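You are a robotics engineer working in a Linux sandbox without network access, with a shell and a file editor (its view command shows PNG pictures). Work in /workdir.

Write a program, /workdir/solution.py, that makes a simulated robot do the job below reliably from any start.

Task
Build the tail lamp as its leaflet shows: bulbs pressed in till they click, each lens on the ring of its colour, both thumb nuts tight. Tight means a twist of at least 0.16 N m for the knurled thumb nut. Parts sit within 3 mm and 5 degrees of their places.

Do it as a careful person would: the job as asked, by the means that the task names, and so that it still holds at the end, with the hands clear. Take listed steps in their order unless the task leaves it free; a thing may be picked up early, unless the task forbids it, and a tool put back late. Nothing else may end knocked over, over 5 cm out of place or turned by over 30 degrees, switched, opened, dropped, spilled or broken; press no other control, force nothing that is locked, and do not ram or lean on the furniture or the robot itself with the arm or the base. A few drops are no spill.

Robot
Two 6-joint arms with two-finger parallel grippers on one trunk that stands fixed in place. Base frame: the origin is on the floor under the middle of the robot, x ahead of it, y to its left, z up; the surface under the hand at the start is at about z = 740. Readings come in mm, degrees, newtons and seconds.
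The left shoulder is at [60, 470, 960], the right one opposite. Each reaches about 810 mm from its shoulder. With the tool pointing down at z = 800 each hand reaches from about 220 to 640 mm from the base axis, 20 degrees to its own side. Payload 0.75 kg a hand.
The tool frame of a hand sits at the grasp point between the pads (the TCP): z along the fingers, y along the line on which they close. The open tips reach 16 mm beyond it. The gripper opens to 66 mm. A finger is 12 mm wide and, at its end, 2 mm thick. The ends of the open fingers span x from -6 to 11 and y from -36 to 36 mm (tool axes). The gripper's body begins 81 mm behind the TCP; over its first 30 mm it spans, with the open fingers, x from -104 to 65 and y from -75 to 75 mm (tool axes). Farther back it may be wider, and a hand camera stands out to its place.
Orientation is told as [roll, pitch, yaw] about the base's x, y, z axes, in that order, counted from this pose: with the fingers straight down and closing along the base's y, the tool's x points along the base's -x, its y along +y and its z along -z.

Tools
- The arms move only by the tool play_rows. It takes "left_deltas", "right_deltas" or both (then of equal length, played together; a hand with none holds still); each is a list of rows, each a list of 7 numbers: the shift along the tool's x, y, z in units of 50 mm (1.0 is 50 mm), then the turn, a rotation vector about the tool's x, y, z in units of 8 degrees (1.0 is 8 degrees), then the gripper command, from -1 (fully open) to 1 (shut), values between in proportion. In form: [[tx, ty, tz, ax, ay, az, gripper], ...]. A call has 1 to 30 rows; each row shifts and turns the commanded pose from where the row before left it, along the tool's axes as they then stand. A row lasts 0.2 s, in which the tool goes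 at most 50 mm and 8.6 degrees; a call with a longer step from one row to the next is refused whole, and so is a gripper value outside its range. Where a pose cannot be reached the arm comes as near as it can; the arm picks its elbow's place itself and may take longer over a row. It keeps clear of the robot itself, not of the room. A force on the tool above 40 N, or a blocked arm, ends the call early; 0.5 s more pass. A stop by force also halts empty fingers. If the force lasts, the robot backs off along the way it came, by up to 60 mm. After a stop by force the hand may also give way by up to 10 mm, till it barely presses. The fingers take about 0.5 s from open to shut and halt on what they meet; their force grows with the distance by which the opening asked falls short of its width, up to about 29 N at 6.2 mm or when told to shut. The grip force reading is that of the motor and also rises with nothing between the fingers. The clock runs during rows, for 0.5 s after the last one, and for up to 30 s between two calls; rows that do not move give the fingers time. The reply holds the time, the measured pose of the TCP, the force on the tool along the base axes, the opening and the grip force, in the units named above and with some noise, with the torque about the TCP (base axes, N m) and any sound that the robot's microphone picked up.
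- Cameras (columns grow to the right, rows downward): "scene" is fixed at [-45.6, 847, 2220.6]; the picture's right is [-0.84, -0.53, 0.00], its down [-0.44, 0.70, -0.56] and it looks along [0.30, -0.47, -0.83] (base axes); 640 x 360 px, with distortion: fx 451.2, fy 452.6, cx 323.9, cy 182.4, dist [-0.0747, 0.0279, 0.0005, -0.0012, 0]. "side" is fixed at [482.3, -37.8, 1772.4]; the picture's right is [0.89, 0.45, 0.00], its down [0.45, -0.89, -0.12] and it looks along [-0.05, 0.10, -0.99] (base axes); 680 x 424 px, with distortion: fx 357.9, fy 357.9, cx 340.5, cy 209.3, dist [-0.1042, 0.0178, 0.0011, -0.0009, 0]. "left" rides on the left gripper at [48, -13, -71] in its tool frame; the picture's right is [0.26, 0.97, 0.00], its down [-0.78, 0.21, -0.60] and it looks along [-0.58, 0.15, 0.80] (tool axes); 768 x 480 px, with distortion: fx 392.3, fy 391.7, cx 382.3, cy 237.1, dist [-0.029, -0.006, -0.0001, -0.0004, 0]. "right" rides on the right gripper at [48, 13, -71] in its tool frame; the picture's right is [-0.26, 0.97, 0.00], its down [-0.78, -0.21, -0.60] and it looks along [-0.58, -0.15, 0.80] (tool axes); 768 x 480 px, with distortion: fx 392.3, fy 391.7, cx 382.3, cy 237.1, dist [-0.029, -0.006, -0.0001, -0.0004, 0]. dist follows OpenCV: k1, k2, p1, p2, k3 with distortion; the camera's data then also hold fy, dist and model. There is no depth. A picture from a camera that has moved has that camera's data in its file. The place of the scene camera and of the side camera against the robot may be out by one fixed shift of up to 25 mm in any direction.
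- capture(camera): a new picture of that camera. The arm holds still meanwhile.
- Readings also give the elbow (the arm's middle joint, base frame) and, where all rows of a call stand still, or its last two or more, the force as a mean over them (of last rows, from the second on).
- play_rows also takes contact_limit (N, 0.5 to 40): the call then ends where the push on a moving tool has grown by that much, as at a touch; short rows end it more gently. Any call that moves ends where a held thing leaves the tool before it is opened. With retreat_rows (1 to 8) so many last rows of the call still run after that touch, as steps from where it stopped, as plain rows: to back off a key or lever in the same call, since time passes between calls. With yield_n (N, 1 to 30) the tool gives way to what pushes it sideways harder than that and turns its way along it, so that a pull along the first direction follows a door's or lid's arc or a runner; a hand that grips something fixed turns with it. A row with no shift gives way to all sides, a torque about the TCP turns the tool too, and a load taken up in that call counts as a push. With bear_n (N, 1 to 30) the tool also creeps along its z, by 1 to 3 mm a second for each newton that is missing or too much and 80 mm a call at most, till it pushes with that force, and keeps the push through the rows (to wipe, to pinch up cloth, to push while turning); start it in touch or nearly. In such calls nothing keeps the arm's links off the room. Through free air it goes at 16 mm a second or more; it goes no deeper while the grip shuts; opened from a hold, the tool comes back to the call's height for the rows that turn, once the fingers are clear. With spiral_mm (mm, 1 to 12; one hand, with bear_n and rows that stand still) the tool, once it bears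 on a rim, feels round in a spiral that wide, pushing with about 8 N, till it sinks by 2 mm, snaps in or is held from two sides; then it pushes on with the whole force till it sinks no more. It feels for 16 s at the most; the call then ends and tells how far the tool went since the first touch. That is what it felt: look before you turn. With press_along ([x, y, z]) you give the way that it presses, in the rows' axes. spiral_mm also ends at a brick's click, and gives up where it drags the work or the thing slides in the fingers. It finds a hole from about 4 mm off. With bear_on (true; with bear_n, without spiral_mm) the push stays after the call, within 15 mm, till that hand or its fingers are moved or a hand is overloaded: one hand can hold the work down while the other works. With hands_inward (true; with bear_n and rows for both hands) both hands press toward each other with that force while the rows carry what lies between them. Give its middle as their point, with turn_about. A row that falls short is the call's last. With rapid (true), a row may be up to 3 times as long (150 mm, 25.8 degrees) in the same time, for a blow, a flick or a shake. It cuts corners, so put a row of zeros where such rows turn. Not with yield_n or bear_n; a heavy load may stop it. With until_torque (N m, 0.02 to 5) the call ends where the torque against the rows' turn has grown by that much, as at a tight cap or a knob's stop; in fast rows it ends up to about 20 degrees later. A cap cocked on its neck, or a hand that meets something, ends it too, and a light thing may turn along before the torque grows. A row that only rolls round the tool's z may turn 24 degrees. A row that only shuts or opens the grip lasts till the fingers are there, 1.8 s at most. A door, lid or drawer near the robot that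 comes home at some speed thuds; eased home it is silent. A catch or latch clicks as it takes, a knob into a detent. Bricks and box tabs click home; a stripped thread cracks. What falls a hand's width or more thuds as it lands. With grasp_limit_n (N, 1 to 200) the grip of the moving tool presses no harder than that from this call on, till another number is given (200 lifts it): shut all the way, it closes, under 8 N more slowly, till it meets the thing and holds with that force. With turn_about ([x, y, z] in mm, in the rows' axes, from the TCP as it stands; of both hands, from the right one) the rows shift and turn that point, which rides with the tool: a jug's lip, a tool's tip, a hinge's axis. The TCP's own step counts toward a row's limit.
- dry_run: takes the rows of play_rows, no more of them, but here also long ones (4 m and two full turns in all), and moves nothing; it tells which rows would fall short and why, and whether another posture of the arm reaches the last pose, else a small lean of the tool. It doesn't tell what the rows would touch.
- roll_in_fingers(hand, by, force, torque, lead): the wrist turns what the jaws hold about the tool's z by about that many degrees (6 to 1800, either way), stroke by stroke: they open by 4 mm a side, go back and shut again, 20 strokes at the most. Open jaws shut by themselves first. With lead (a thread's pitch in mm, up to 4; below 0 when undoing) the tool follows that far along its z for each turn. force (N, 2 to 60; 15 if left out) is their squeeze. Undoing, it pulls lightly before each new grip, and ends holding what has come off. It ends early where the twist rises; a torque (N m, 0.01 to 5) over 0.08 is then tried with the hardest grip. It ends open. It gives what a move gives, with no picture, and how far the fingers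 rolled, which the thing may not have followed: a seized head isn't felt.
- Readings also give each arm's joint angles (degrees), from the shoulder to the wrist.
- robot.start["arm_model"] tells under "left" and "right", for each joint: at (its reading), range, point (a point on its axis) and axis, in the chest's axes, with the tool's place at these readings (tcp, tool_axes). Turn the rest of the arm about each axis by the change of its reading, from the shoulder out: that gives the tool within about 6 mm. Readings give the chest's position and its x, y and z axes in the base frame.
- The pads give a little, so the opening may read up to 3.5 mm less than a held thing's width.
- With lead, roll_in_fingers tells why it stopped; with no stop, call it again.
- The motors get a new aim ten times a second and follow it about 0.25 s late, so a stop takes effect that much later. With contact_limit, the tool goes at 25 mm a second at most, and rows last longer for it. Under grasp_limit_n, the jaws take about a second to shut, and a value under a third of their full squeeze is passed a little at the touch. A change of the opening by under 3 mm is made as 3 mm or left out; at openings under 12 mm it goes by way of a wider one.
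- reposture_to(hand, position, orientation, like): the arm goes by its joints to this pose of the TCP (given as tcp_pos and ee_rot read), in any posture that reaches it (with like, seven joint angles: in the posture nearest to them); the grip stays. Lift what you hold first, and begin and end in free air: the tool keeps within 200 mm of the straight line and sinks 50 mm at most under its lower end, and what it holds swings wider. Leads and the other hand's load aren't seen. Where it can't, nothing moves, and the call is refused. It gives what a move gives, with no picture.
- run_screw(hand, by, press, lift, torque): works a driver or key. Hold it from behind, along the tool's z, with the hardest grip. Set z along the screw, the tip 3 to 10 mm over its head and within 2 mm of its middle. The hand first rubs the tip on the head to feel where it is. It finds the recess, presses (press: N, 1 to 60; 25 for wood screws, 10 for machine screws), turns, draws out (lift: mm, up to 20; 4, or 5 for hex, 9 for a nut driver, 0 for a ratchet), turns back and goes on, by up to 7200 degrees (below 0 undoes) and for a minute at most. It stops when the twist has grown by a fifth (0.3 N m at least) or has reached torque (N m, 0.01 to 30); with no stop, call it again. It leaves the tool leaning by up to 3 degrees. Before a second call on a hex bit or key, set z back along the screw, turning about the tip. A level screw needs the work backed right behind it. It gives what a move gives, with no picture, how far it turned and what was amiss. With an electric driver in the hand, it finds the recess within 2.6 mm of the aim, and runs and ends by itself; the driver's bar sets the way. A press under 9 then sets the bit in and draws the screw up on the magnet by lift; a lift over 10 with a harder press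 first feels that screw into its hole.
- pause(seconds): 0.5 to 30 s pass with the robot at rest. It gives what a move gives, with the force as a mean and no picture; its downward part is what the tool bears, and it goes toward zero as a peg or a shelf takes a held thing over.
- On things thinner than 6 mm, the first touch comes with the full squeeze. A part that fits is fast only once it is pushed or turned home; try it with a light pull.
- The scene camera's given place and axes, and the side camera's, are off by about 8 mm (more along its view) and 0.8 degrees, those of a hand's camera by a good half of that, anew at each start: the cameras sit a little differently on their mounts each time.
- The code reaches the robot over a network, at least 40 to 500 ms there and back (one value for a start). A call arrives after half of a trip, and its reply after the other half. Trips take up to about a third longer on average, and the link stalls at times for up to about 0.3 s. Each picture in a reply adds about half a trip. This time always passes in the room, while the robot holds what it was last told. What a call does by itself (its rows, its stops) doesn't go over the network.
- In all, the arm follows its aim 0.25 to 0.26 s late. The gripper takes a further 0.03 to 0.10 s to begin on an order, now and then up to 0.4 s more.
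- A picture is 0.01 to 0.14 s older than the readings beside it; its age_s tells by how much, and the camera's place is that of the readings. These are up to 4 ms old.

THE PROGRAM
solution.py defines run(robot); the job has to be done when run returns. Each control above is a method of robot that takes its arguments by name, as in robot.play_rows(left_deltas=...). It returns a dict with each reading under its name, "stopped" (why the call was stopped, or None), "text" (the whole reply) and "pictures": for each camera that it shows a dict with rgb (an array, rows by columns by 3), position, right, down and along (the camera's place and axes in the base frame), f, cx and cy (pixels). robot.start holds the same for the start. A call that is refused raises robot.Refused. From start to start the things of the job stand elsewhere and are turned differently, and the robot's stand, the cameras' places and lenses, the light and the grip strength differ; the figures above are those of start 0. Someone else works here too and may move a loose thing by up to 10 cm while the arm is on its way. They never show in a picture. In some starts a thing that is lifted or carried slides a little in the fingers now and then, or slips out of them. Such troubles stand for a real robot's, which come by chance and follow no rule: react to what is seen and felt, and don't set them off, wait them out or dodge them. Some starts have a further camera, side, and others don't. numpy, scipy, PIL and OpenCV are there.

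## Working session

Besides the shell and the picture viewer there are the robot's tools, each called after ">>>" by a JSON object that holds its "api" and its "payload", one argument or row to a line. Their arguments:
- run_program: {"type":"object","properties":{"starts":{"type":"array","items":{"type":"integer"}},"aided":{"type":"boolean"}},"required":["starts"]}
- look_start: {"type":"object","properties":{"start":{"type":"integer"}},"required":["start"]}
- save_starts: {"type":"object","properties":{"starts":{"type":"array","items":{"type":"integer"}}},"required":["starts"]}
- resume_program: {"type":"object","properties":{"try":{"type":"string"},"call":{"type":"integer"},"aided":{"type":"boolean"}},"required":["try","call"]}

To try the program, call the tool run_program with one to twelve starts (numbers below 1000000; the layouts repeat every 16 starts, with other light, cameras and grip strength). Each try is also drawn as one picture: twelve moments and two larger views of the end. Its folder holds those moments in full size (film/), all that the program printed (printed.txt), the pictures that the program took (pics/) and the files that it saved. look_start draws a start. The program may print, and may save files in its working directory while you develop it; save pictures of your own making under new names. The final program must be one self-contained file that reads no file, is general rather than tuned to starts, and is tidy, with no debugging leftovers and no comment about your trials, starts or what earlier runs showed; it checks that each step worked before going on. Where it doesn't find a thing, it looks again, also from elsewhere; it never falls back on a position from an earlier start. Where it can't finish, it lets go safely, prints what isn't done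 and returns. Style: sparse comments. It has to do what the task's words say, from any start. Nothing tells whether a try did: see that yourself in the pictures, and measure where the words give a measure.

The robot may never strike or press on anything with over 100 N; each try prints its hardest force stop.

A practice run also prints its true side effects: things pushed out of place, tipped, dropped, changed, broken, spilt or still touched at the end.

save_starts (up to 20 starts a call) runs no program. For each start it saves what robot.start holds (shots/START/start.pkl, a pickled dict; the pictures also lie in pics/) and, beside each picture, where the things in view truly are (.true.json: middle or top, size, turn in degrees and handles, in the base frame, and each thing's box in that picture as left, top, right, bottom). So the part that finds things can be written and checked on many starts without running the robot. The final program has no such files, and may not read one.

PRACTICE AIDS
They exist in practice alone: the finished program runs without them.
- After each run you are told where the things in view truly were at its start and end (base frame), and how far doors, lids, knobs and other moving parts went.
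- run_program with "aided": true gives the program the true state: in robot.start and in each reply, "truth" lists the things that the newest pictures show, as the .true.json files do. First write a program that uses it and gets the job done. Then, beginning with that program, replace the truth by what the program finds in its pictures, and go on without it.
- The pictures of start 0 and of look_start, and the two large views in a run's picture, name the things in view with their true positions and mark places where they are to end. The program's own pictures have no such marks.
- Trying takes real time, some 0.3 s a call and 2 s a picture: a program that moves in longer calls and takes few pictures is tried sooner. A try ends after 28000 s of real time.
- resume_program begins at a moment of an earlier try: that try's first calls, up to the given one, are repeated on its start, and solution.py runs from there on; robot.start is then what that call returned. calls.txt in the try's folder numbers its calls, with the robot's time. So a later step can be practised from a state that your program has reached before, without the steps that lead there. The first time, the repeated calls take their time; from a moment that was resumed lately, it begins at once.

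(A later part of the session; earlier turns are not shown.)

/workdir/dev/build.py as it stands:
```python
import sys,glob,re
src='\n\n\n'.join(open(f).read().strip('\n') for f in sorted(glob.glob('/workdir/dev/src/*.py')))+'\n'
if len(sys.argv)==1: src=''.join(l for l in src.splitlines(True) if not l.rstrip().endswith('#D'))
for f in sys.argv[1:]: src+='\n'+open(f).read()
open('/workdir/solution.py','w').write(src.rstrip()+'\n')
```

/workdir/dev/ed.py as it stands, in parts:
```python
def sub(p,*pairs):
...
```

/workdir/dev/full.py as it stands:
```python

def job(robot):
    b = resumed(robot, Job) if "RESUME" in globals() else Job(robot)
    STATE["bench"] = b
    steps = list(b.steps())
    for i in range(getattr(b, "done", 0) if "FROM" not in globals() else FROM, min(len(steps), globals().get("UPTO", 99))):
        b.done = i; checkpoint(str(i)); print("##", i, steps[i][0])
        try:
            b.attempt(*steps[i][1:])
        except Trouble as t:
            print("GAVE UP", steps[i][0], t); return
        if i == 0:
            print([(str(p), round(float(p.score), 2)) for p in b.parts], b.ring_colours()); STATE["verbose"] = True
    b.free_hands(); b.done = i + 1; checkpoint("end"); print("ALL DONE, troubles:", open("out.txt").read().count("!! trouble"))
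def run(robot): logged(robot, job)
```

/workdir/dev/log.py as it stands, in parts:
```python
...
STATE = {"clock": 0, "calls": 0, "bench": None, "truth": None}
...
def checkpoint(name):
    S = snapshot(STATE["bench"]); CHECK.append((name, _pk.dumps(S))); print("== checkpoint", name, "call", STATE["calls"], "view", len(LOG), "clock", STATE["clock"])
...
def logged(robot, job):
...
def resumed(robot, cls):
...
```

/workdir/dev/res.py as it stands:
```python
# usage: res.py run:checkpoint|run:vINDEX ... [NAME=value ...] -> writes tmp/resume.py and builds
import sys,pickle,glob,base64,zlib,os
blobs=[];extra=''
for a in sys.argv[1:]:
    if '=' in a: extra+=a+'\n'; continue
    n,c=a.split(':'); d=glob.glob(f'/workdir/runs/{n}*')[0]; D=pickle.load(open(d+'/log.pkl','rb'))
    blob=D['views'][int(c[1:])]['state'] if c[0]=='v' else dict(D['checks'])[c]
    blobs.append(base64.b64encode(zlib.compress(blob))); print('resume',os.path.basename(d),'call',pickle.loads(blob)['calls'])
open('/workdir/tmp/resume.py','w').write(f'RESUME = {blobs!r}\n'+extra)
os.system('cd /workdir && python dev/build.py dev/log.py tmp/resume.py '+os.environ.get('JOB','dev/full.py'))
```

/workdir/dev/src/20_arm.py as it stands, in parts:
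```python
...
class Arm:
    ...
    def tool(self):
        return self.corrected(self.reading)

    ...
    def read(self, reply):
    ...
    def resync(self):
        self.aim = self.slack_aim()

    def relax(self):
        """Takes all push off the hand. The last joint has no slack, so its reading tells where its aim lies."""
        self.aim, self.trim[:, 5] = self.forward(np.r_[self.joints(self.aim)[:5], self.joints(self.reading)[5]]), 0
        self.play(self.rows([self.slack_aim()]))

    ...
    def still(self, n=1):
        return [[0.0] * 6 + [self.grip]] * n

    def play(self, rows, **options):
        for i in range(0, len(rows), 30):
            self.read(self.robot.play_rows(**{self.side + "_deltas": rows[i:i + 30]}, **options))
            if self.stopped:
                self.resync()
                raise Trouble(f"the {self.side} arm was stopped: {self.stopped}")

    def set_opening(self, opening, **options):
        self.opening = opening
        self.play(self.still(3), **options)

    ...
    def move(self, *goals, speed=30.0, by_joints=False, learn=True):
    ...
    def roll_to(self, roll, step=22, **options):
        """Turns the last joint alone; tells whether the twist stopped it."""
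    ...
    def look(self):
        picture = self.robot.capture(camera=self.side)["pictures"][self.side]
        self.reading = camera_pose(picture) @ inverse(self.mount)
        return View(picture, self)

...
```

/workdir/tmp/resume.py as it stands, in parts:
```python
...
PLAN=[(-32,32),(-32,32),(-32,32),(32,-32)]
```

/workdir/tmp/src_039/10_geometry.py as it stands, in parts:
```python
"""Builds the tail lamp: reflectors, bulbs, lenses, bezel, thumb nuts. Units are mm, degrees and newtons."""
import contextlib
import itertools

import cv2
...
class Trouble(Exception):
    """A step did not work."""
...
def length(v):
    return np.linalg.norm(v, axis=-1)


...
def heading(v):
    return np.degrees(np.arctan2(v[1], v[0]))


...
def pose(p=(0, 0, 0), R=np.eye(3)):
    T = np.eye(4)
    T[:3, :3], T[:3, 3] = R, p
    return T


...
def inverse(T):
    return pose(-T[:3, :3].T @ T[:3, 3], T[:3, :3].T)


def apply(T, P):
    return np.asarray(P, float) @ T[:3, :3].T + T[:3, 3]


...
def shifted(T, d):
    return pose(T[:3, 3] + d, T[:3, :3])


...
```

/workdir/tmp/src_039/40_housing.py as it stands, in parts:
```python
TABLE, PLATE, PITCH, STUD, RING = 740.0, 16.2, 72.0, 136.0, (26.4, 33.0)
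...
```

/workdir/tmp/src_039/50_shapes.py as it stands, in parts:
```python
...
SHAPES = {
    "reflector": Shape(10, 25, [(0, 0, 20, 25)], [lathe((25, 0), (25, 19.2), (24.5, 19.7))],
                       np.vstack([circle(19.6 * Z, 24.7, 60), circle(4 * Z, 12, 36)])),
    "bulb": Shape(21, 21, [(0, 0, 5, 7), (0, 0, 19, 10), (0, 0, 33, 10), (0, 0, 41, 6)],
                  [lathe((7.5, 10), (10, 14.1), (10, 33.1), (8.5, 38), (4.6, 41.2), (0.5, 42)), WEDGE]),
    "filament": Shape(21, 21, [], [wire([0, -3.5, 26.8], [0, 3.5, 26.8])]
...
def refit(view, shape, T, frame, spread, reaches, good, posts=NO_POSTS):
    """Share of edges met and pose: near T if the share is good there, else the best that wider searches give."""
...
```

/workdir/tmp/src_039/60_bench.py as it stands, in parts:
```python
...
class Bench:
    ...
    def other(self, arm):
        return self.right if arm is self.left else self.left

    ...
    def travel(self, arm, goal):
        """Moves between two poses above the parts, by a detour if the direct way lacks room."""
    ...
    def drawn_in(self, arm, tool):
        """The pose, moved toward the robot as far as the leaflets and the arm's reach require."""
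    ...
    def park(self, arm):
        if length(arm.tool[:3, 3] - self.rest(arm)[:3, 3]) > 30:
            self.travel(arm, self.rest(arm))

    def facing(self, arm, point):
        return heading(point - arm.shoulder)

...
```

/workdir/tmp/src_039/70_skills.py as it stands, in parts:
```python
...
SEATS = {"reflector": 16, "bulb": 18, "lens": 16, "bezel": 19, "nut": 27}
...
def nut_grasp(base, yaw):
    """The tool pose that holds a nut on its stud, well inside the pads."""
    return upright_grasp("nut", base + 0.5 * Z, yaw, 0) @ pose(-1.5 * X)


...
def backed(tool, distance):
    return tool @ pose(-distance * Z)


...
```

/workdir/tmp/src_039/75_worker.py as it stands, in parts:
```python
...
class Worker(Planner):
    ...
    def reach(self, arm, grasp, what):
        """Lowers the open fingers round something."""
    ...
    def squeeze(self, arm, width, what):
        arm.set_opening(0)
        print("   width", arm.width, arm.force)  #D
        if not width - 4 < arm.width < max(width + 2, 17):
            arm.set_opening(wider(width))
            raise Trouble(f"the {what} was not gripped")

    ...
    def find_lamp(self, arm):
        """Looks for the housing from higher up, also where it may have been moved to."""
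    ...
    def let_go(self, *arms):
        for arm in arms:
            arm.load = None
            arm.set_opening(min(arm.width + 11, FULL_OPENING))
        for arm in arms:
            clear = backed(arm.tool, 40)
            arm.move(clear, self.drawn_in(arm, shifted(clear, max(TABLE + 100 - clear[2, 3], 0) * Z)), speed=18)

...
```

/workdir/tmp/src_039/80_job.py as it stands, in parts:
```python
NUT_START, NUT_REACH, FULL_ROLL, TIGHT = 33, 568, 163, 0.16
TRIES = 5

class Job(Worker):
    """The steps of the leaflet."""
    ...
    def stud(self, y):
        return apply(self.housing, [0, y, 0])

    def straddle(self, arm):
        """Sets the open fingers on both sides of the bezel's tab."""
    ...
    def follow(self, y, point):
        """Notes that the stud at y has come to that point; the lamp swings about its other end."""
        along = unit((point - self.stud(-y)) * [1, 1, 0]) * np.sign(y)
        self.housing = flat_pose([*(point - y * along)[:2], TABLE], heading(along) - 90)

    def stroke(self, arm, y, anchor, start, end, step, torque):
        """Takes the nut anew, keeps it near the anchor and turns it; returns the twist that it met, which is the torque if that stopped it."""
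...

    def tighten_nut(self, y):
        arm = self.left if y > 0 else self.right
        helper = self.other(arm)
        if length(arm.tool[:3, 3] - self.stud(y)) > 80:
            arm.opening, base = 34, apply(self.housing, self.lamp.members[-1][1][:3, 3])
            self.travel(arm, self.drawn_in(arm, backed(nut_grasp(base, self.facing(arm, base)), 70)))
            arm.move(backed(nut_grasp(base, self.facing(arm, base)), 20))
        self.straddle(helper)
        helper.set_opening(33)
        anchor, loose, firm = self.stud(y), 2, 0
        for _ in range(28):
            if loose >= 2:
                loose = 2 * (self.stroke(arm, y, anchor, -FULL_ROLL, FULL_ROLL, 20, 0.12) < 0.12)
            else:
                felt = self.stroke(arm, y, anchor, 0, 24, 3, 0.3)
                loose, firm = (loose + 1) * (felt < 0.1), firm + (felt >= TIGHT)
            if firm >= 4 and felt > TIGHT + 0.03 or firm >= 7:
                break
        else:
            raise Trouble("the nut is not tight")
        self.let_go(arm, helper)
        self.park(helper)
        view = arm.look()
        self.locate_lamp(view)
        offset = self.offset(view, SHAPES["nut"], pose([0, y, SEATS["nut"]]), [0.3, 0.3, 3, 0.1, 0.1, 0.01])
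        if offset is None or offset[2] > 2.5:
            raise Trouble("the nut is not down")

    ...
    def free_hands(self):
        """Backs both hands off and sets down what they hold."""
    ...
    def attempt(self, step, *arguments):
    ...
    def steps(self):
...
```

```bash
cd /workdir; grep "^@" runs/042_start128/out.txt | sed 's/np.float64//g; s/[()]//g'
```

```text
@ grip 23.2 0.03 228, -102.0
@ -28 tq 0.037 [0.06, 0.04, 0.01] w 22.3 F [2.01 1.45 0.61] 231, -102.0
@ -24 tq 0.06 [0.07, 0.04, 0.07] w 22.3 F [ 0.16  0.11 -0.03] 236, -102.0
@ -20 tq 0.067 [0.06, 0.06, 0.08] w 22.3 F [2.33 2.21 6.18] 239, -102.0
@ -16 tq 0.057 [0.09, 0.05, 0.03] w 22.3 F [2.06 1.55 4.78] 243, -102.0
@ -12 tq 0.043 [0.06, 0.02, 0.05] w 22.3 F [-1.52 -1.07  0.92] 247, -102.0
@ -8 tq 0.053 [0.05, 0.06, 0.05] w 22.3 F [-3.36 -3.1   0.13] 249, -103.0
@ -4 tq 0.09 [0.13, 0.08, 0.06] w 22.3 F [3.79 3.57 5.94] 252, -103.0
@ 0 tq 0.083 [0.12, 0.08, 0.05] w 22.3 F [2.31 1.87 3.51] 256, -103.0
@ 4 tq 0.08 [0.09, 0.08, 0.07] w 22.3 F [0.7  0.14 0.84] 259, -103.0
@ 8 tq 0.113 [0.15, 0.09, 0.1] w 22.3 F [3.44 2.93 4.81] 262, -103.0
@ 12 tq 0.083 [0.13, 0.06, 0.06] w 22.0 F [-2.66 -3.08  0.1 ] 265, -103.0
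@ 16 tq 0.1 [0.11, 0.09, 0.1] w 22.0 F [1.4  1.18 3.39] 268, -103.0
@ 20 tq 0.063 [0.07, 0.06, 0.06] w 22.0 F [ 0.02 -0.13  0.08] 268, -103.0
@ 24 tq 0.08 [0.11, 0.07, 0.06] w 21.8 F [-0.36 -0.41  0.11] 269, -103.0
@ 28 tq 0.09 [0.09, 0.11, 0.07] w 21.8 F [-0.85 -0.64 -0.2 ] 272, -103.0
@ 32 tq 0.107 [0.11, 0.09, 0.12] w 21.8 F [3.23 2.45 3.63] 275, -103.0
@ free [ 0.02 -0.01  0.02  0.  ] 274, -103.0
@ grip 22.5 -0.05 274, -103.0
@ -28 tq 0.08 [0.07, 0.09, 0.08] w 21.8 F [5.19 5.23 3.18] 275, -103.0
@ -24 tq 0.09 [0.17, 0.07, 0.03] w 21.8 F [1.43 1.78 0.74] 279, -103.0
@ -20 tq 0.113 [0.12, 0.1, 0.12] w 21.8 F [1.21 1.43 0.5 ] 283, -103.0
@ -16 tq 0.12 [0.15, 0.11, 0.1] w 21.8 F [5.23 4.76 2.84] 286, -103.0
@ -12 tq 0.123 [0.13, 0.12, 0.12] w 21.8 F [3.97 3.05 1.3 ] 290, -103.0
@ -8 tq 0.093 [0.12, 0.07, 0.09] w 21.8 F [6.44 5.96 2.72] 294, -103.0
@ -4 tq 0.07 [0.09, 0.06, 0.06] w 21.8 F [-1.36 -0.84  0.12] 297, -104.0
@ 0 tq 0.117 [0.15, 0.12, 0.08] w 21.8 F [-2.9  -2.94  0.16] 300, -104.0
@ 4 tq 0.13 [0.17, 0.12, 0.1] w 21.8 F [3.82 3.61 3.95] 303, -104.0
@ 8 tq 0.14 [0.2, 0.12, 0.1] w 21.8 F [2.08 2.14 0.04] 307, -104.0
@ 12 tq 0.157 [0.19, 0.14, 0.14] w 21.8 F [ 0.09  0.54 -0.39] 310, -104.0
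@ 16 tq 0.143 [0.18, 0.13, 0.12] w 21.8 F [2.28 2.43 0.17] 314, -104.0
@ 20 tq 0.13 [0.17, 0.1, 0.12] w 21.8 F [2.64 3.09 0.3 ] 318, -104.0
@ 24 tq 0.173 [0.2, 0.16, 0.16] w 21.8 F [-5.41 -4.66  0.03] 321, -104.0
@ 28 tq 0.16 [0.19, 0.18, 0.11] w 21.8 F [2.95 3.18 3.53] 325, -104.0
@ 32 tq 0.15 [0.16, 0.14, 0.15] w 21.8 F [2.41 2.78 0.65] 329, -104.0
@ free [ 0.03 -0.03  0.03 -0.01] 329, -104.0
@ grip 22.9 -0.03 329, -104.0
@ -28 tq 0.193 [0.23, 0.2, 0.15] w 21.8 F [5.64 5.07 2.25] 330, -104.0
@ -24 tq 0.22 [0.27, 0.2, 0.19] w 21.8 F [3.59 3.18 0.25] 333, -104.0
@ -20 tq 0.223 [0.25, 0.24, 0.18] w 21.8 F [3.37 2.72 0.09] 336, -104.0
@ -16 tq 0.253 [0.28, 0.26, 0.22] w 21.8 F [3.16 2.87 0.3 ] 339, -105.0
@ -12 tq 0.267 [0.32, 0.28, 0.2] w 21.8 F [-1.15 -1.81  0.18] 342, -105.0
@ -8 tq 0.19 [0.23, 0.2, 0.14] w 21.8 F [-3.66 -2.78  0.18] 346, -105.0
@ -4 tq 0.257 [0.3, 0.25, 0.22] w 21.8 F [-0.5  -0.69 -0.21] 348, -105.0
@ 0 tq 0.177 [0.23, 0.15, 0.15] w 22.0 F [-3.51 -3.01 -0.05] 349, -105.0
@ 4 tq 0.113 [0.13, 0.12, 0.09] w 22.3 F [-3.63 -2.9  -0.06] 349, -106.0
@ 8 tq 0.117 [0.15, 0.13, 0.07] w 22.3 F [ 0.34  1.05 -0.18] 350, -105.0
@ 12 tq 0.103 [0.15, 0.07, 0.09] w 22.0 F [-4.13 -3.23  0.04] 350, -105.0
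@ 16 tq 0.007 [0.05, -0.02, -0.01] w 21.8 F [-0.82  0.01  0.15] 349, -105.0
@ 20 tq 0.107 [0.16, 0.07, 0.09] w 21.8 F [-1.07 -0.26 -0.21] 349, -105.0
@ 24 tq 0.123 [0.23, 0.1, 0.04] w 21.8 F [-3.97 -2.74 -0.12] 349, -106.0
@ 28 tq 0.177 [0.25, 0.11, 0.17] w 21.8 F [-3.17 -3.07 -0.08] 351, -106.0
@ 32 tq 0.207 [0.26, 0.17, 0.19] w 21.8 F [-3.76 -2.97  0.17] 354, -106.0
@ free [ 0.02 -0.01  0.01  0.01] 354, -106.0
@ grip 22.8 0.06 354, -106.0
@ 28 tq -0.027 [-0.06, -0.02, 0.0] w 21.8 F [0.78 0.38 0.16] 354, -106.0
@ 24 tq -0.103 [-0.12, -0.11, -0.08] w 21.8 F [ 0.7   0.57 -0.08] 354, -106.0
@ 20 tq -0.113 [-0.16, -0.11, -0.07] w 21.8 F [2.38 2.93 0.  ] 351, -106.0
@ 16 tq -0.153 [-0.16, -0.18, -0.12] w 21.8 F [0.34 0.77 0.32] 349, -105.0
@ 12 tq -0.17 [-0.21, -0.13, -0.17] w 21.8 F [ 0.49  0.49 -0.07] 346, -105.0
@ 8 tq -0.16 [-0.22, -0.17, -0.09] w 21.8 F [0.59 0.43 0.1 ] 342, -105.0
@ 4 tq -0.153 [-0.18, -0.15, -0.13] w 21.8 F [0.37 0.81 0.39] 338, -105.0
@ 0 tq -0.143 [-0.22, -0.14, -0.07] w 21.8 F [-0.09  0.44 -0.16] 334, -105.0
@ -4 tq -0.127 [-0.2, -0.1, -0.08] w 21.8 F [3.6  3.61 0.52] 330, -105.0
@ -8 tq -0.14 [-0.19, -0.13, -0.1] w 21.8 F [0.27 0.55 0.76] 326, -105.0
@ -12 tq -0.097 [-0.11, -0.09, -0.09] w 21.8 F [-0.07 -0.23  0.21] 322, -105.0
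@ -16 tq -0.107 [-0.14, -0.12, -0.06] w 21.8 F [ 0.55  0.62 -0.17] 318, -105.0
@ -20 tq -0.117 [-0.15, -0.12, -0.08] w 21.8 F [-0.41 -0.13  0.7 ] 314, -105.0
@ -24 tq -0.083 [-0.1, -0.09, -0.06] w 21.8 F [ 0.92  0.68 -0.43] 310, -105.0
@ -28 tq -0.113 [-0.14, -0.1, -0.1] w 21.8 F [-2.44 -2.05 -0.29] 306, -105.0
@ -32 tq -0.083 [-0.13, -0.08, -0.04] w 21.8 F [-0.43 -0.54  0.02] 302, -105.0
@ free [-0.01 -0.03 -0.01  0.01] 302, -105.0
```

```bash
cd /workdir && cat > dev/tight3.py <<'E'


def true_turn(b, arm, y):
    arm.look(); T = STATE["last"]["truth"]
    h = [t for t in T if "housing" in t["name"]]; n = [t for t in T if "thumb" in t["name"]]
    if not h or not n: return None
    n = min(n, key=lambda t: length(np.subtract(t["centre"], b.stud(y))))
    return round((h[0]["yaw"] - n["yaw"] - BASE) % 360 + BASE), n["centre"][2], h[0]["yaw"]
def grab(b, arm, y, start, dx=0, dz=0):
    arm.roll_to(start)
    shape, seat = b.lamp.members[-1]; T = b.housing @ seat
    share, found = refit(arm.look(), shape, T, T, [3, 3, 0.5, 0.1, 0.1, 0.01], (2, 1.2, 0.8, 0.5), 0.78)
    b.follow(y, found[:3, 3]); b.reach(arm, nut_grasp(found[:3, 3] + dz * Z, heading(-arm.tool[:3, 0])) @ pose(-dx * X), "nut"); arm.relax()
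    held = apply(inverse(arm.tool), found[:3, 3])
    b.squeeze(arm, 22, "nut")
    return held
def drop(b, arm, y, held):
    b.follow(y, apply(arm.tool, held * [1, 0, 1])); arm.set_opening(34); arm.relax()
def job(robot):
    b = resumed(robot, Job); STATE["verbose"] = False
    y = STUD if b.done == 12 else -STUD
    arm = b.left if y > 0 else b.right
    arm.play(arm.still())
    for start, end, step, tq in PLAN:
        held = grab(b, arm, y, start); t0, w0 = arm.torque[2], arm.width
        if step == "rif":
            r = b.robot.roll_in_fingers(hand=arm.side, by=end - start, force=60, torque=tq, lead=1.0); arm.read(r); arm.opening = arm.width; arm.resync()
            print("@ text", r["text"][:600].replace("\n", " | ")); stop = None
        else:
            stop = arm.roll_to(end, step, **({"until_torque": tq} if tq else {})) and arm.stopped
        t1, w1, roll = arm.torque[2], arm.width, arm.roll
        drop(b, arm, y, held)
        print("@", (start, end, step, tq), "held", held.round(1), "t", t0, t1, "w", w0, w1, "rolled", round(roll - start), true_turn(b, arm, y), stop)
def run(robot): logged(robot, job)
E
JOB=dev/tight3.py python dev/res.py 041_start128:v184 BASE=200 'PLAN=[(-30,28,2.1,t) for t in (0.06,0.08,0.1,0.12,0.14,0.16,0.18,0.2,0.22,0.24,0.27)]+[(-60,60,20,0.4)]*3+[(-20,70,"rif",0.3)]'
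```

```text
resume 041_start128 call 1152
```

>>> {"api": "resume_program", "payload": {
  "try": "041_start128",
  "call": 1152,
  "aided": true
}}

```text
start 128: the program ran to its end; ended at 2053 s after 186 calls; force stops 0; side effects: tl bezel is still touched; picture: runs/043_start128/film.png
truly, at the start (base frame, mm): tail lamp housing middle [496.0, 61.0, 757.0], turned -92.0 degrees; lamp reflector middle [423.0, 276.0, 750.0], turned 88.0 degrees; orange lens middle [574.0, -297.0, 765.0], turned 123.0 degrees; lamp reflector middle [515.0, 296.0, 750.0], turned -14.0 degrees; red lens middle [330.0, -144.0, 765.0], turned 9.0 degrees; lamp reflector middle [603.0, 305.0, 750.0], turned 42.0 degrees; white lens middle [427.0, -238.0, 765.0], turned 146.0 degrees; chrome bezel middle [612.0, 57.0, 752.0], turned -92.0 degrees; wedge bulb middle [444.0, 404.0, 750.0], turned 142.0 degrees; wedge bulb middle [524.0, 369.0, 750.0], turned -45.0 degrees; wedge bulb middle [321.0, 137.0, 750.0], turned 105.0 degrees; knurled thumb nut middle [401.0, -114.0, 747.0], turned -56.0 degrees; knurled thumb nut middle [411.0, 27.0, 747.0], turned 27.0 degrees
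truly, at the end (base frame, mm): tail lamp housing middle [477.0, 74.0, 757.0], turned -112.0 degrees; lamp reflector middle [456.0, 4.0, 766.0], turned 12.0 degrees; orange lens middle [509.0, 138.0, 781.0], turned 118.0 degrees; red lens middle [483.0, 71.0, 781.0], turned 80.0 degrees; white lens middle [456.0, 4.0, 781.0], turned 98.0 degrees; chrome bezel middle [483.0, 70.0, 763.0], turned -112.0 degrees; wedge bulb middle [456.0, 4.0, 779.0], turned 71.0 degrees; knurled thumb nut middle [433.0, -55.0, 774.0], turned -144.0 degrees; knurled thumb nut middle [534.0, 197.0, 774.0], turned -92.0 degrees; tail lamp leaflet middle [800.0, 147.0, 873.0], turned -98.0 degrees; kit box leaflet middle [728.0, -318.0, 873.0], turned 88.0 degrees; dirty filter middle [492.0, -454.0, 762.0], turned -89.0 degrees
 -1.0] | right_mean force: [3.89, 3.38, 0.41] | right_ft_torque: [-0.08, 0.03, -0.02] | right_width: 34.5 | right_grasp_force: 0.0 | right_joint angles: [47.7, 54.7, 0.0, 54.5, -0.1, 71.7, 70
@ (-20, 70, 'rif', 0.3) held [ 3.  -0.2 20.6] t -0.01 -0.02 w 21.8 34.5 rolled 90 (392, 774.0, -112.0) None
calls 1338 pictures 30 clock 2052.5 real 1331 cpu 2
```

```bash
cd /workdir; grep -v "grasp error\|width" runs/043_start128/out.txt | cut -c1-700
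```

```text
resumed at 1152
@ (-30, 28, 2.1, 0.06) held [ 1.4 -0.7 18.2] t -0.03 -0.08 w 22.3 22.3 rolled 3 (230, 775.0, -102.0) stopped in row 3 (right hand): the torque grew by the amount asked; the commanded pose is now the measured one
@ (-30, 28, 2.1, 0.08) held [ 4.6  0.4 19.8] t -0.01 -0.07 w 22.3 22.3 rolled 5 (235, 775.0, -102.0) stopped in row 4 (right hand): the torque grew by the amount asked; the commanded pose is now the measured one
@ (-30, 28, 2.1, 0.1) held [ 2.4 -0.3 18.6] t 0.02 -0.09 w 22.0 22.0 rolled 26 (260, 775.0, -103.0) stopped in row 14 (right hand): the torque grew by the amount asked; the commanded pose is now the measured one
@ (-30, 28, 2.1, 0.12) held [ 3.1  0.2 19.8] t 0.05 0.13 w 22.0 21.8 rolled 58 (300, 774.0, -104.0) False
@ (-30, 28, 2.1, 0.14) held [ 1.8  0.2 16.8] t 0.0 -0.08 w 21.8 21.8 rolled 4 (302, 774.0, -104.0) stopped in row 3 (right hand): the torque grew by the amount asked; the commanded pose is now the measured one
@ (-30, 28, 2.1, 0.16) held [ 2.7 -0.6 18.4] t 0.02 -0.05 w 21.8 21.8 rolled 4 (304, 774.0, -104.0) stopped in row 3 (right hand): the torque grew by the amount asked; the commanded pose is now the measured one
@ (-30, 28, 2.1, 0.18) held [ 2.1  0.1 18.8] t -0.03 -0.14 w 21.8 21.8 rolled 16 (316, 774.0, -104.0) stopped in row 10 (right hand): the torque grew by the amount asked; the commanded pose is now the measured one
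@ (-30, 28, 2.1, 0.2) held [ 2.8 -0.5 18.7] t -0.04 -0.09 w 22.3 21.8 rolled 19 (316, 774.0, -105.0) stopped in row 10 (right hand): the torque grew by the amount asked; the commanded pose is now the measured one
@ (-30, 28, 2.1, 0.22) held [ 1.1  0.7 18.1] t -0.01 -0.1 w 22.3 21.8 rolled 39 (335, 774.0, -106.0) stopped in row 22 (right hand): the torque grew by the amount asked; the commanded pose is now the measured one
@ (-30, 28, 2.1, 0.24) held [ 2.  -0.5 18. ] t -0.02 -0.05 w 22.0 21.8 rolled 25 (348, 774.0, -107.0) stopped in row 13 (right hand): the torque grew by the amount asked; the commanded pose is now the measured one
@ (-30, 28, 2.1, 0.27) held [ 3.3  0.4 18.5] t 0.0 0.11 w 22.0 21.8 rolled 58 (355, 774.0, -108.0) False
@ (-60, 60, 20, 0.4) held [ 2.4  0.5 18.7] t 0.05 0.23 w 21.8 21.8 rolled 120 (375, 774.0, -110.0) False
@ (-60, 60, 20, 0.4) held [ 3.  -0.7 18. ] t 0.04 0.13 w 22.0 22.0 rolled 120 (390, 774.0, -112.0) False
@ (-60, 60, 20, 0.4) held [ 1.9 -0.2 20.2] t 0.0 0.18 w 22.0 22.3 rolled 120 (392, 774.0, -112.0) False
@ (-20, 70, 'rif', 0.3) held [ 3.  -0.2 20.6] t -0.01 -0.02 w 21.8 34.5 rolled 90 (392, 774.0, -112.0) None
```

```bash
cd /workdir && grep "@ text" runs/043_start128/out.txt | cut -c1-300; cat dev/ed.py; sed -n '/def stroke/,/def has_caught/p' dev/src/80_job.py; grep -c "stroke 0.3 0.3" runs/03[569]_start*/out.txt | grep -v ":0"; cat dev/mock.py | head -60
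```

```text
@ text clock: 2050.1 | left_tcp_pos: [523.0, 176.7, 775.4] | left_ee_rot: [1.9, -16.6, -101.2] | left_force: [-0.8, 0.7, -0.2] | left_mean force: [-1.19, 0.65, -0.81] | left_ft_torque: [0.02, -0.02, -0.21] | left_width: 32.2 | left_grasp_force: 20.7 | left_joint angles: [26.8, 48.2, 0.0, 71.6, 18.9,
def sub(p,*pairs):
    import glob
    p=glob.glob('/workdir/dev/src/'+p+'*')[0] if p[0].isdigit() else '/workdir/'+p; s=open(p).read()
    for a,b in zip(pairs[::2],pairs[1::2]):
        if isinstance(a,tuple): i=s.index(a[0]); j=s.index(a[1],i) if a[1] else len(s); s=s[:i]+b+s[j:]; continue
        assert a in s,a
        s=s.replace(a,b)
    open(p,'w').write(s)
    def stroke(self, arm, y, anchor, start, end, step, torque):
        """Takes the nut anew, keeps it near the anchor and turns it; returns the twist that it met, which is the torque if that stopped it."""
        lack = TABLE + SEATS["nut"] + 6 - apply(arm.tool, 16 * Z)[2]
        if lack > 2.5 and abs(start - arm.roll) > 40:
            arm.move(shifted(arm.tool, lack * Z), speed=4)
        arm.roll_to(start, until_torque=0.25)
        shape, seat = self.lamp.members[-1]
        T = self.housing @ seat
        share, found = refit(arm.look(), shape, T, T, [3, 3, 0.5, 0.1, 0.1, 0.01], (2, 1.2, 0.8, 0.5), 0.78)
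        print("   nut", round(share, 2), (found - T)[:3, 3])  #D
        if share < 0.6:
            raise Trouble("the nut was not seen on its stud")
        self.follow(y, found[:3, 3])
        clear = max(TABLE + SEATS["nut"] + 3 - found[2, 3], 0) * (end - start > 40)
        self.reach(arm, nut_grasp(found[:3, 3] + clear * Z, heading(-arm.tool[:3, 0])), "nut")
        arm.relax()
        held = apply(inverse(arm.tool), found[:3, 3]) * [1, 0, 1]
        self.squeeze(arm, WIDTHS["nut"], "nut")
        drift = (apply(arm.tool, held) - anchor) * [1, 1, 0]
        if length(drift) > 5:
            arm.move(shifted(arm.tool, -drift), speed=3, learn=False)
            arm.relax()
            print("   drift", drift, (apply(arm.tool, held) - anchor)[:2], arm.width)  #D
        felt = torque if arm.roll_to(end, step, until_torque=torque) else min(arm.torque[2], 0.99 * torque)
        print("   stroke", round(felt, 3), torque, round(arm.roll), arm.width, arm.torque[2], round(apply(arm.tool, 16 * Z)[2] - TABLE, 1), held, seat[2, 3].round(1))  #D
        self.follow(y, apply(arm.tool, held))
        self.lamp.members[-1] = shape, pose([0, y, max(seat[2, 3] - (arm.roll - start) / 360, SEATS["nut"])])
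        arm.set_opening(34)
        arm.relax()
        return felt

    def has_caught(self, arm, y):
runs/035_start81/out.txt:2
runs/035_start82/out.txt:3
runs/035_start83/out.txt:1
runs/035_start84/out.txt:1
runs/035_start86/out.txt:3
runs/035_start89/out.txt:6
runs/035_start90/out.txt:3
runs/035_start91/out.txt:3
runs/035_start95/out.txt:7
runs/036_start102/out.txt:5
runs/036_start103/out.txt:1
runs/036_start104/out.txt:1
runs/036_start108/out.txt:1
runs/036_start110/out.txt:3
runs/036_start96/out.txt:2
runs/036_start97/out.txt:2
runs/039_start111/out.txt:6
runs/039_start112/out.txt:4
runs/039_start113/out.txt:3
runs/039_start114/out.txt:6
runs/039_start116/out.txt:1
runs/039_start117/out.txt:1
runs/039_start118/out.txt:1
runs/039_start119/out.txt:1
runs/039_start120/out.txt:6
runs/039_start122/out.txt:2
# runs steps against a perfect arm with vision stubbed out, to catch slips in the code
exec(open('/workdir/dev/lib.py').read())
import io
class Mock:
    class Refused(Exception): pass
    def __init__(self,b): self.b=b; self.cmd={a.side:a.aim.copy() for a in b.arms}; self.w={a.side:a.width for a in b.arms}; self.n=0; self.want=20
    def play_rows(self,**kw):
        self.n+=1; r={'text':'snap','stopped':None}
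        for a in self.b.arms:
            rows=kw.get(a.side+'_deltas',[]); assert len(rows)<=30
            for row in rows:
                assert length(np.array(row[:3]))<=1 and (length(np.array(row[3:6]))<=8.6/8 or abs(row[5])<=3), row
                self.cmd[a.side]=self.cmd[a.side]@twist(np.r_[np.multiply(row[:3],50),np.multiply(row[3:6],8)])
                self.w[a.side]=(1-row[6])*33 if row[6]<1 else min(self.w[a.side],self.want)
            T=a.forward(a.joints(self.cmd[a.side])-(a.dead_band()-a.trim).mean(0)); E=T[:3,:3]@DOWN
            r[a.side+'_tcp_pos']=T[:3,3]; r[a.side+'_ee_rot']=np.degrees([np.arctan2(E[2,1],E[2,2]),-np.arcsin(E[2,0]),np.arctan2(E[1,0],E[0,0])])
            r[a.side+'_force']=[0,0,0]; r[a.side+'_ft_torque']=[0,0,0.2]; r[a.side+'_width']=self.w[a.side]
        if kw.get('until_torque')==0.12 and self.b.lamp.members[-1][1][2,3]<28: r['stopped']='torque grew'
        return r
def trial(name,first,last,wedge=5):
    global refit,judge,fit_shape,search_outline
    r=Run(name); v0=r.view(50); r.views.append(dict(state=dict(r.checks)[str(first)])); b=bench_at(r,-1); m=Mock(b); b.robot=b.left.robot=b.right.robot=m
    pic=dict(rgb=v0.raw,f=392,cx=382,cy=237)
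    Arm.look=lambda self:View(pic,self)
    refit=lambda view,shape,T,*a,**k:(0.9,T); fit_shape=lambda view,shape,T,*a,**k:(T,0.9); judge=lambda v,h,kind,T:Part(kind,T,0.9); search_outline=lambda *a:b.housing
    globals()['spin']=lambda view,shape,T,turns:T
    sq=Worker.squeeze
    def squeeze(arm,width,what): m.want=wedge if width==WEDGE_WIDTH else width; m.w[arm.side]=66; sq(b,arm,width,what)
    b.squeeze=squeeze
    for i,s in list(enumerate(b.steps()))[first:last+1]:
        o=io.StringIO()
        try:
            with contextlib.redirect_stdout(o): b.attempt(*s[1:])
        except Trouble as t: print('GAVE UP',i,t); return
        print(i,m.n,[l for l in o.getvalue().split('\n') if '!!' in l] or '',end='; ')
    with contextlib.redirect_stdout(o): b.free_hands()
    print('ok')
if __name__=='__main__':
    trial(sys.argv[1] if len(sys.argv)>1 else '029_start63',1,15); trial('029_start63',4,6,15.4)
```

```bash
cd /workdir && grep "@ text" runs/043_start128/out.txt | cut -c300-700; python - <<'E'
exec(open('dev/ed.py').read())
sub('80',
'''"""Takes the nut anew, keeps it near the anchor and turns it; returns the twist that it met, which is the torque if that stopped it."""''',
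'''"""Takes the nut anew, turns it and keeps it near the anchor; tells whether the twist reached that torque."""''',
('        drift = (apply(arm.tool, held) - anchor)','    def has_caught'),
'''        firm = arm.roll_to(end, step, until_torque=torque)
        print("   stroke", firm, torque, round(arm.roll - start), arm.width, arm.torque[2], round(apply(arm.tool, 16 * Z)[2] - TABLE, 1), held, seat[2, 3].round(1), STATE["last"][arm.side + "_grasp_force"])  #D
        self.lamp.members[-1] = shape, pose([0, y, max(seat[2, 3] - (arm.roll - start) / 360, SEATS["nut"])])
        drift = (apply(arm.tool, held) - anchor) * [1, 1, 0]
        if length(drift) > 5:
            arm.relax()
            arm.move(shifted(arm.tool, -drift), speed=3, learn=False)
            arm.relax()
            print("   drift", drift, (apply(arm.tool, held) - anchor)[:2], arm.width)  #D
        self.follow(y, apply(arm.tool, held))
        arm.set_opening(34)
        arm.relax()
        return firm

''',
('        anchor, loose, firm = self.stud(y), 2, 0','        else:\n            raise Trouble("the nut is not tight")'),
'''        stroke = functools.partial(self.stroke, arm, y, self.stud(y))
        for _ in range(14):
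            if stroke(-FULL_ROLL, FULL_ROLL, 20, 0.12):
                for _ in range(2):
                    if stroke(-60, 60, 21, 2 * TIGHT):
                        break
                if stroke(-20, 20, 2.1, TIGHT + WRIST_FRICTION):
                    break
''',
'NUT_START, NUT_REACH, FULL_ROLL, TIGHT = 33, 568, 163, 0.16\n','NUT_START, NUT_REACH, FULL_ROLL = 33, 568, 163\nTIGHT, WRIST_FRICTION = 0.16, 0.06\n',
'''    def tighten_nut(self, y):
''','''    def tighten_nut(self, y):
        """Runs the nut down, pulls it up with brisk strokes and proves it with a slow one."""
''')
sub('10','import contextlib\n','import contextlib\nimport functools\n')
sub('dev/mock.py',"if kw.get('until_torque')==0.12 and","if kw.get('until_torque') in (0.12,0.22) and")
E
cat > dev/full2.py <<'E'


def true_turn(b, arm, y):
    arm.look(); T = STATE["last"].get("truth") or []
    h = [t for t in T if "housing" in t["name"]]; n = [t for t in T if "thumb" in t["name"]]
    if not h or not n: return None
    n = min(n, key=lambda t: length(np.subtract(t["centre"], b.stud(y))))
    return round((h[0]["yaw"] - n["yaw"]) % 360), n["centre"][2]
def measure(b, y):
    arm = b.left if y > 0 else b.right; helper = b.other(arm)
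    b.park(arm); b.park(helper); b.find_lamp(arm)
    arm.opening, base = 34, apply(b.housing, [0, y, SEATS["nut"]])
    b.travel(arm, b.drawn_in(arm, backed(nut_grasp(base, b.facing(arm, base)), 70)))
    arm.move(backed(nut_grasp(base, b.facing(arm, base)), 20))
    b.straddle(helper); helper.set_opening(33)
    arm.roll_to(20); T = b.housing @ pose([0, y, SEATS["nut"]])
    share, found = refit(arm.look(), SHAPES["nut"], T, T, [3, 3, 0.5, 0.1, 0.1, 0.01], (2, 1.2, 0.8, 0.5), 0.78)
    b.follow(y, found[:3, 3]); b.reach(arm, nut_grasp(found[:3, 3], heading(-arm.tool[:3, 0])), "nut"); arm.relax()
    before = true_turn(b, arm, y); b.squeeze(arm, 22, "nut"); t = []
    for a in range(16, -33, -4):
        arm.roll_to(a, 4.1); t.append(-arm.torque[2])
    arm.set_opening(34); arm.relax(); after = true_turn(b, arm, y); f = []
    for a in (-36, -40, -44, -48):
        arm.roll_to(a, 4.1); f.append(-arm.torque[2])
    print("@ undo", arm.side, before, after, np.array(t), "free", np.array(f))
    b.let_go(arm, helper)
def job(robot):
    b = Job(robot); STATE["bench"] = b
    for i, step in enumerate(b.steps()):
        b.done = i; checkpoint(str(i)); print("##", i, step[0])
        try:
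            b.attempt(*step[1:])
        except Trouble as t:
            print("GAVE UP", step[0], t); return
        STATE["verbose"] = True
    b.free_hands(); b.done = i + 1; checkpoint("end")
    for y in (STUD, -STUD):
        try: measure(b, y)
        except Trouble as t: print("@ no measure", t); b.free_hands()
    print("ALL DONE, troubles:", open("out.txt").read().count("!! trouble"))
def run(robot): logged(robot, job)
E
grep -n "STATE" dev/lib.py | head -3; grep -n "#D" dev/lib.py | head; timeout 500 python dev/mock.py 2>&1 | tail -5; python dev/build.py dev/log.py dev/full2.py
```

```text
, 55.2, -84.3] | left_elbow: [295.0, 351.0, 1116.1] | right_tcp_pos: [437.4, -56.5, 786.7] | right_ee_rot: [-0.8, 0.1, -22.7] | right_force: [2.7, 4.1, -1.0] | right_mean force: [3.89, 3.38, 0.41] | right_ft_torque: [-0.08, 0.03, -0.02] | right_width: 34.5 | right_grasp_force: 0.0 | right_joint angles: [47.7, 54.7, 0.0, 54.5, -0.1, 71.7, 70
       ~~~~~~^^^^^^^^^^^^^^^^^^^^^^^^^^^^^^^^^
  File "/workdir/dev/src/80_job.py", line 172, in stroke
    print("   stroke", firm, torque, round(arm.roll - start), arm.width, arm.torque[2], round(apply(arm.tool, 16 * Z)[2] - TABLE, 1), held, seat[2, 3].round(1), STATE["last"][arm.side + "_grasp_force"])  #D
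                                                                                                                                                                 ^^^^^
NameError: name 'STATE' is not defined. Did you mean: 'PLATE'?
```

```bash
cd /workdir && sed -i 's/^import io$/import io; STATE={"last":{"left_grasp_force":0,"right_grasp_force":0}}/' dev/mock.py && timeout 500 python dev/mock.py 2>&1 | tail -3; python dev/build.py dev/log.py dev/full2.py; python -m py_compile solution.py
```

```text
1 19 ; 2 36 ; 3 51 ; 4 86 ; 5 113 ; 6 140 ; 7 158 ; 8 177 ; 9 194 ; 10 222 ; 11 245 ; 12 327 ; 13 344 ; 14 427 ; 15 427 ; ok
4 47 ; 5 74 ; 6 101 ; ok
```

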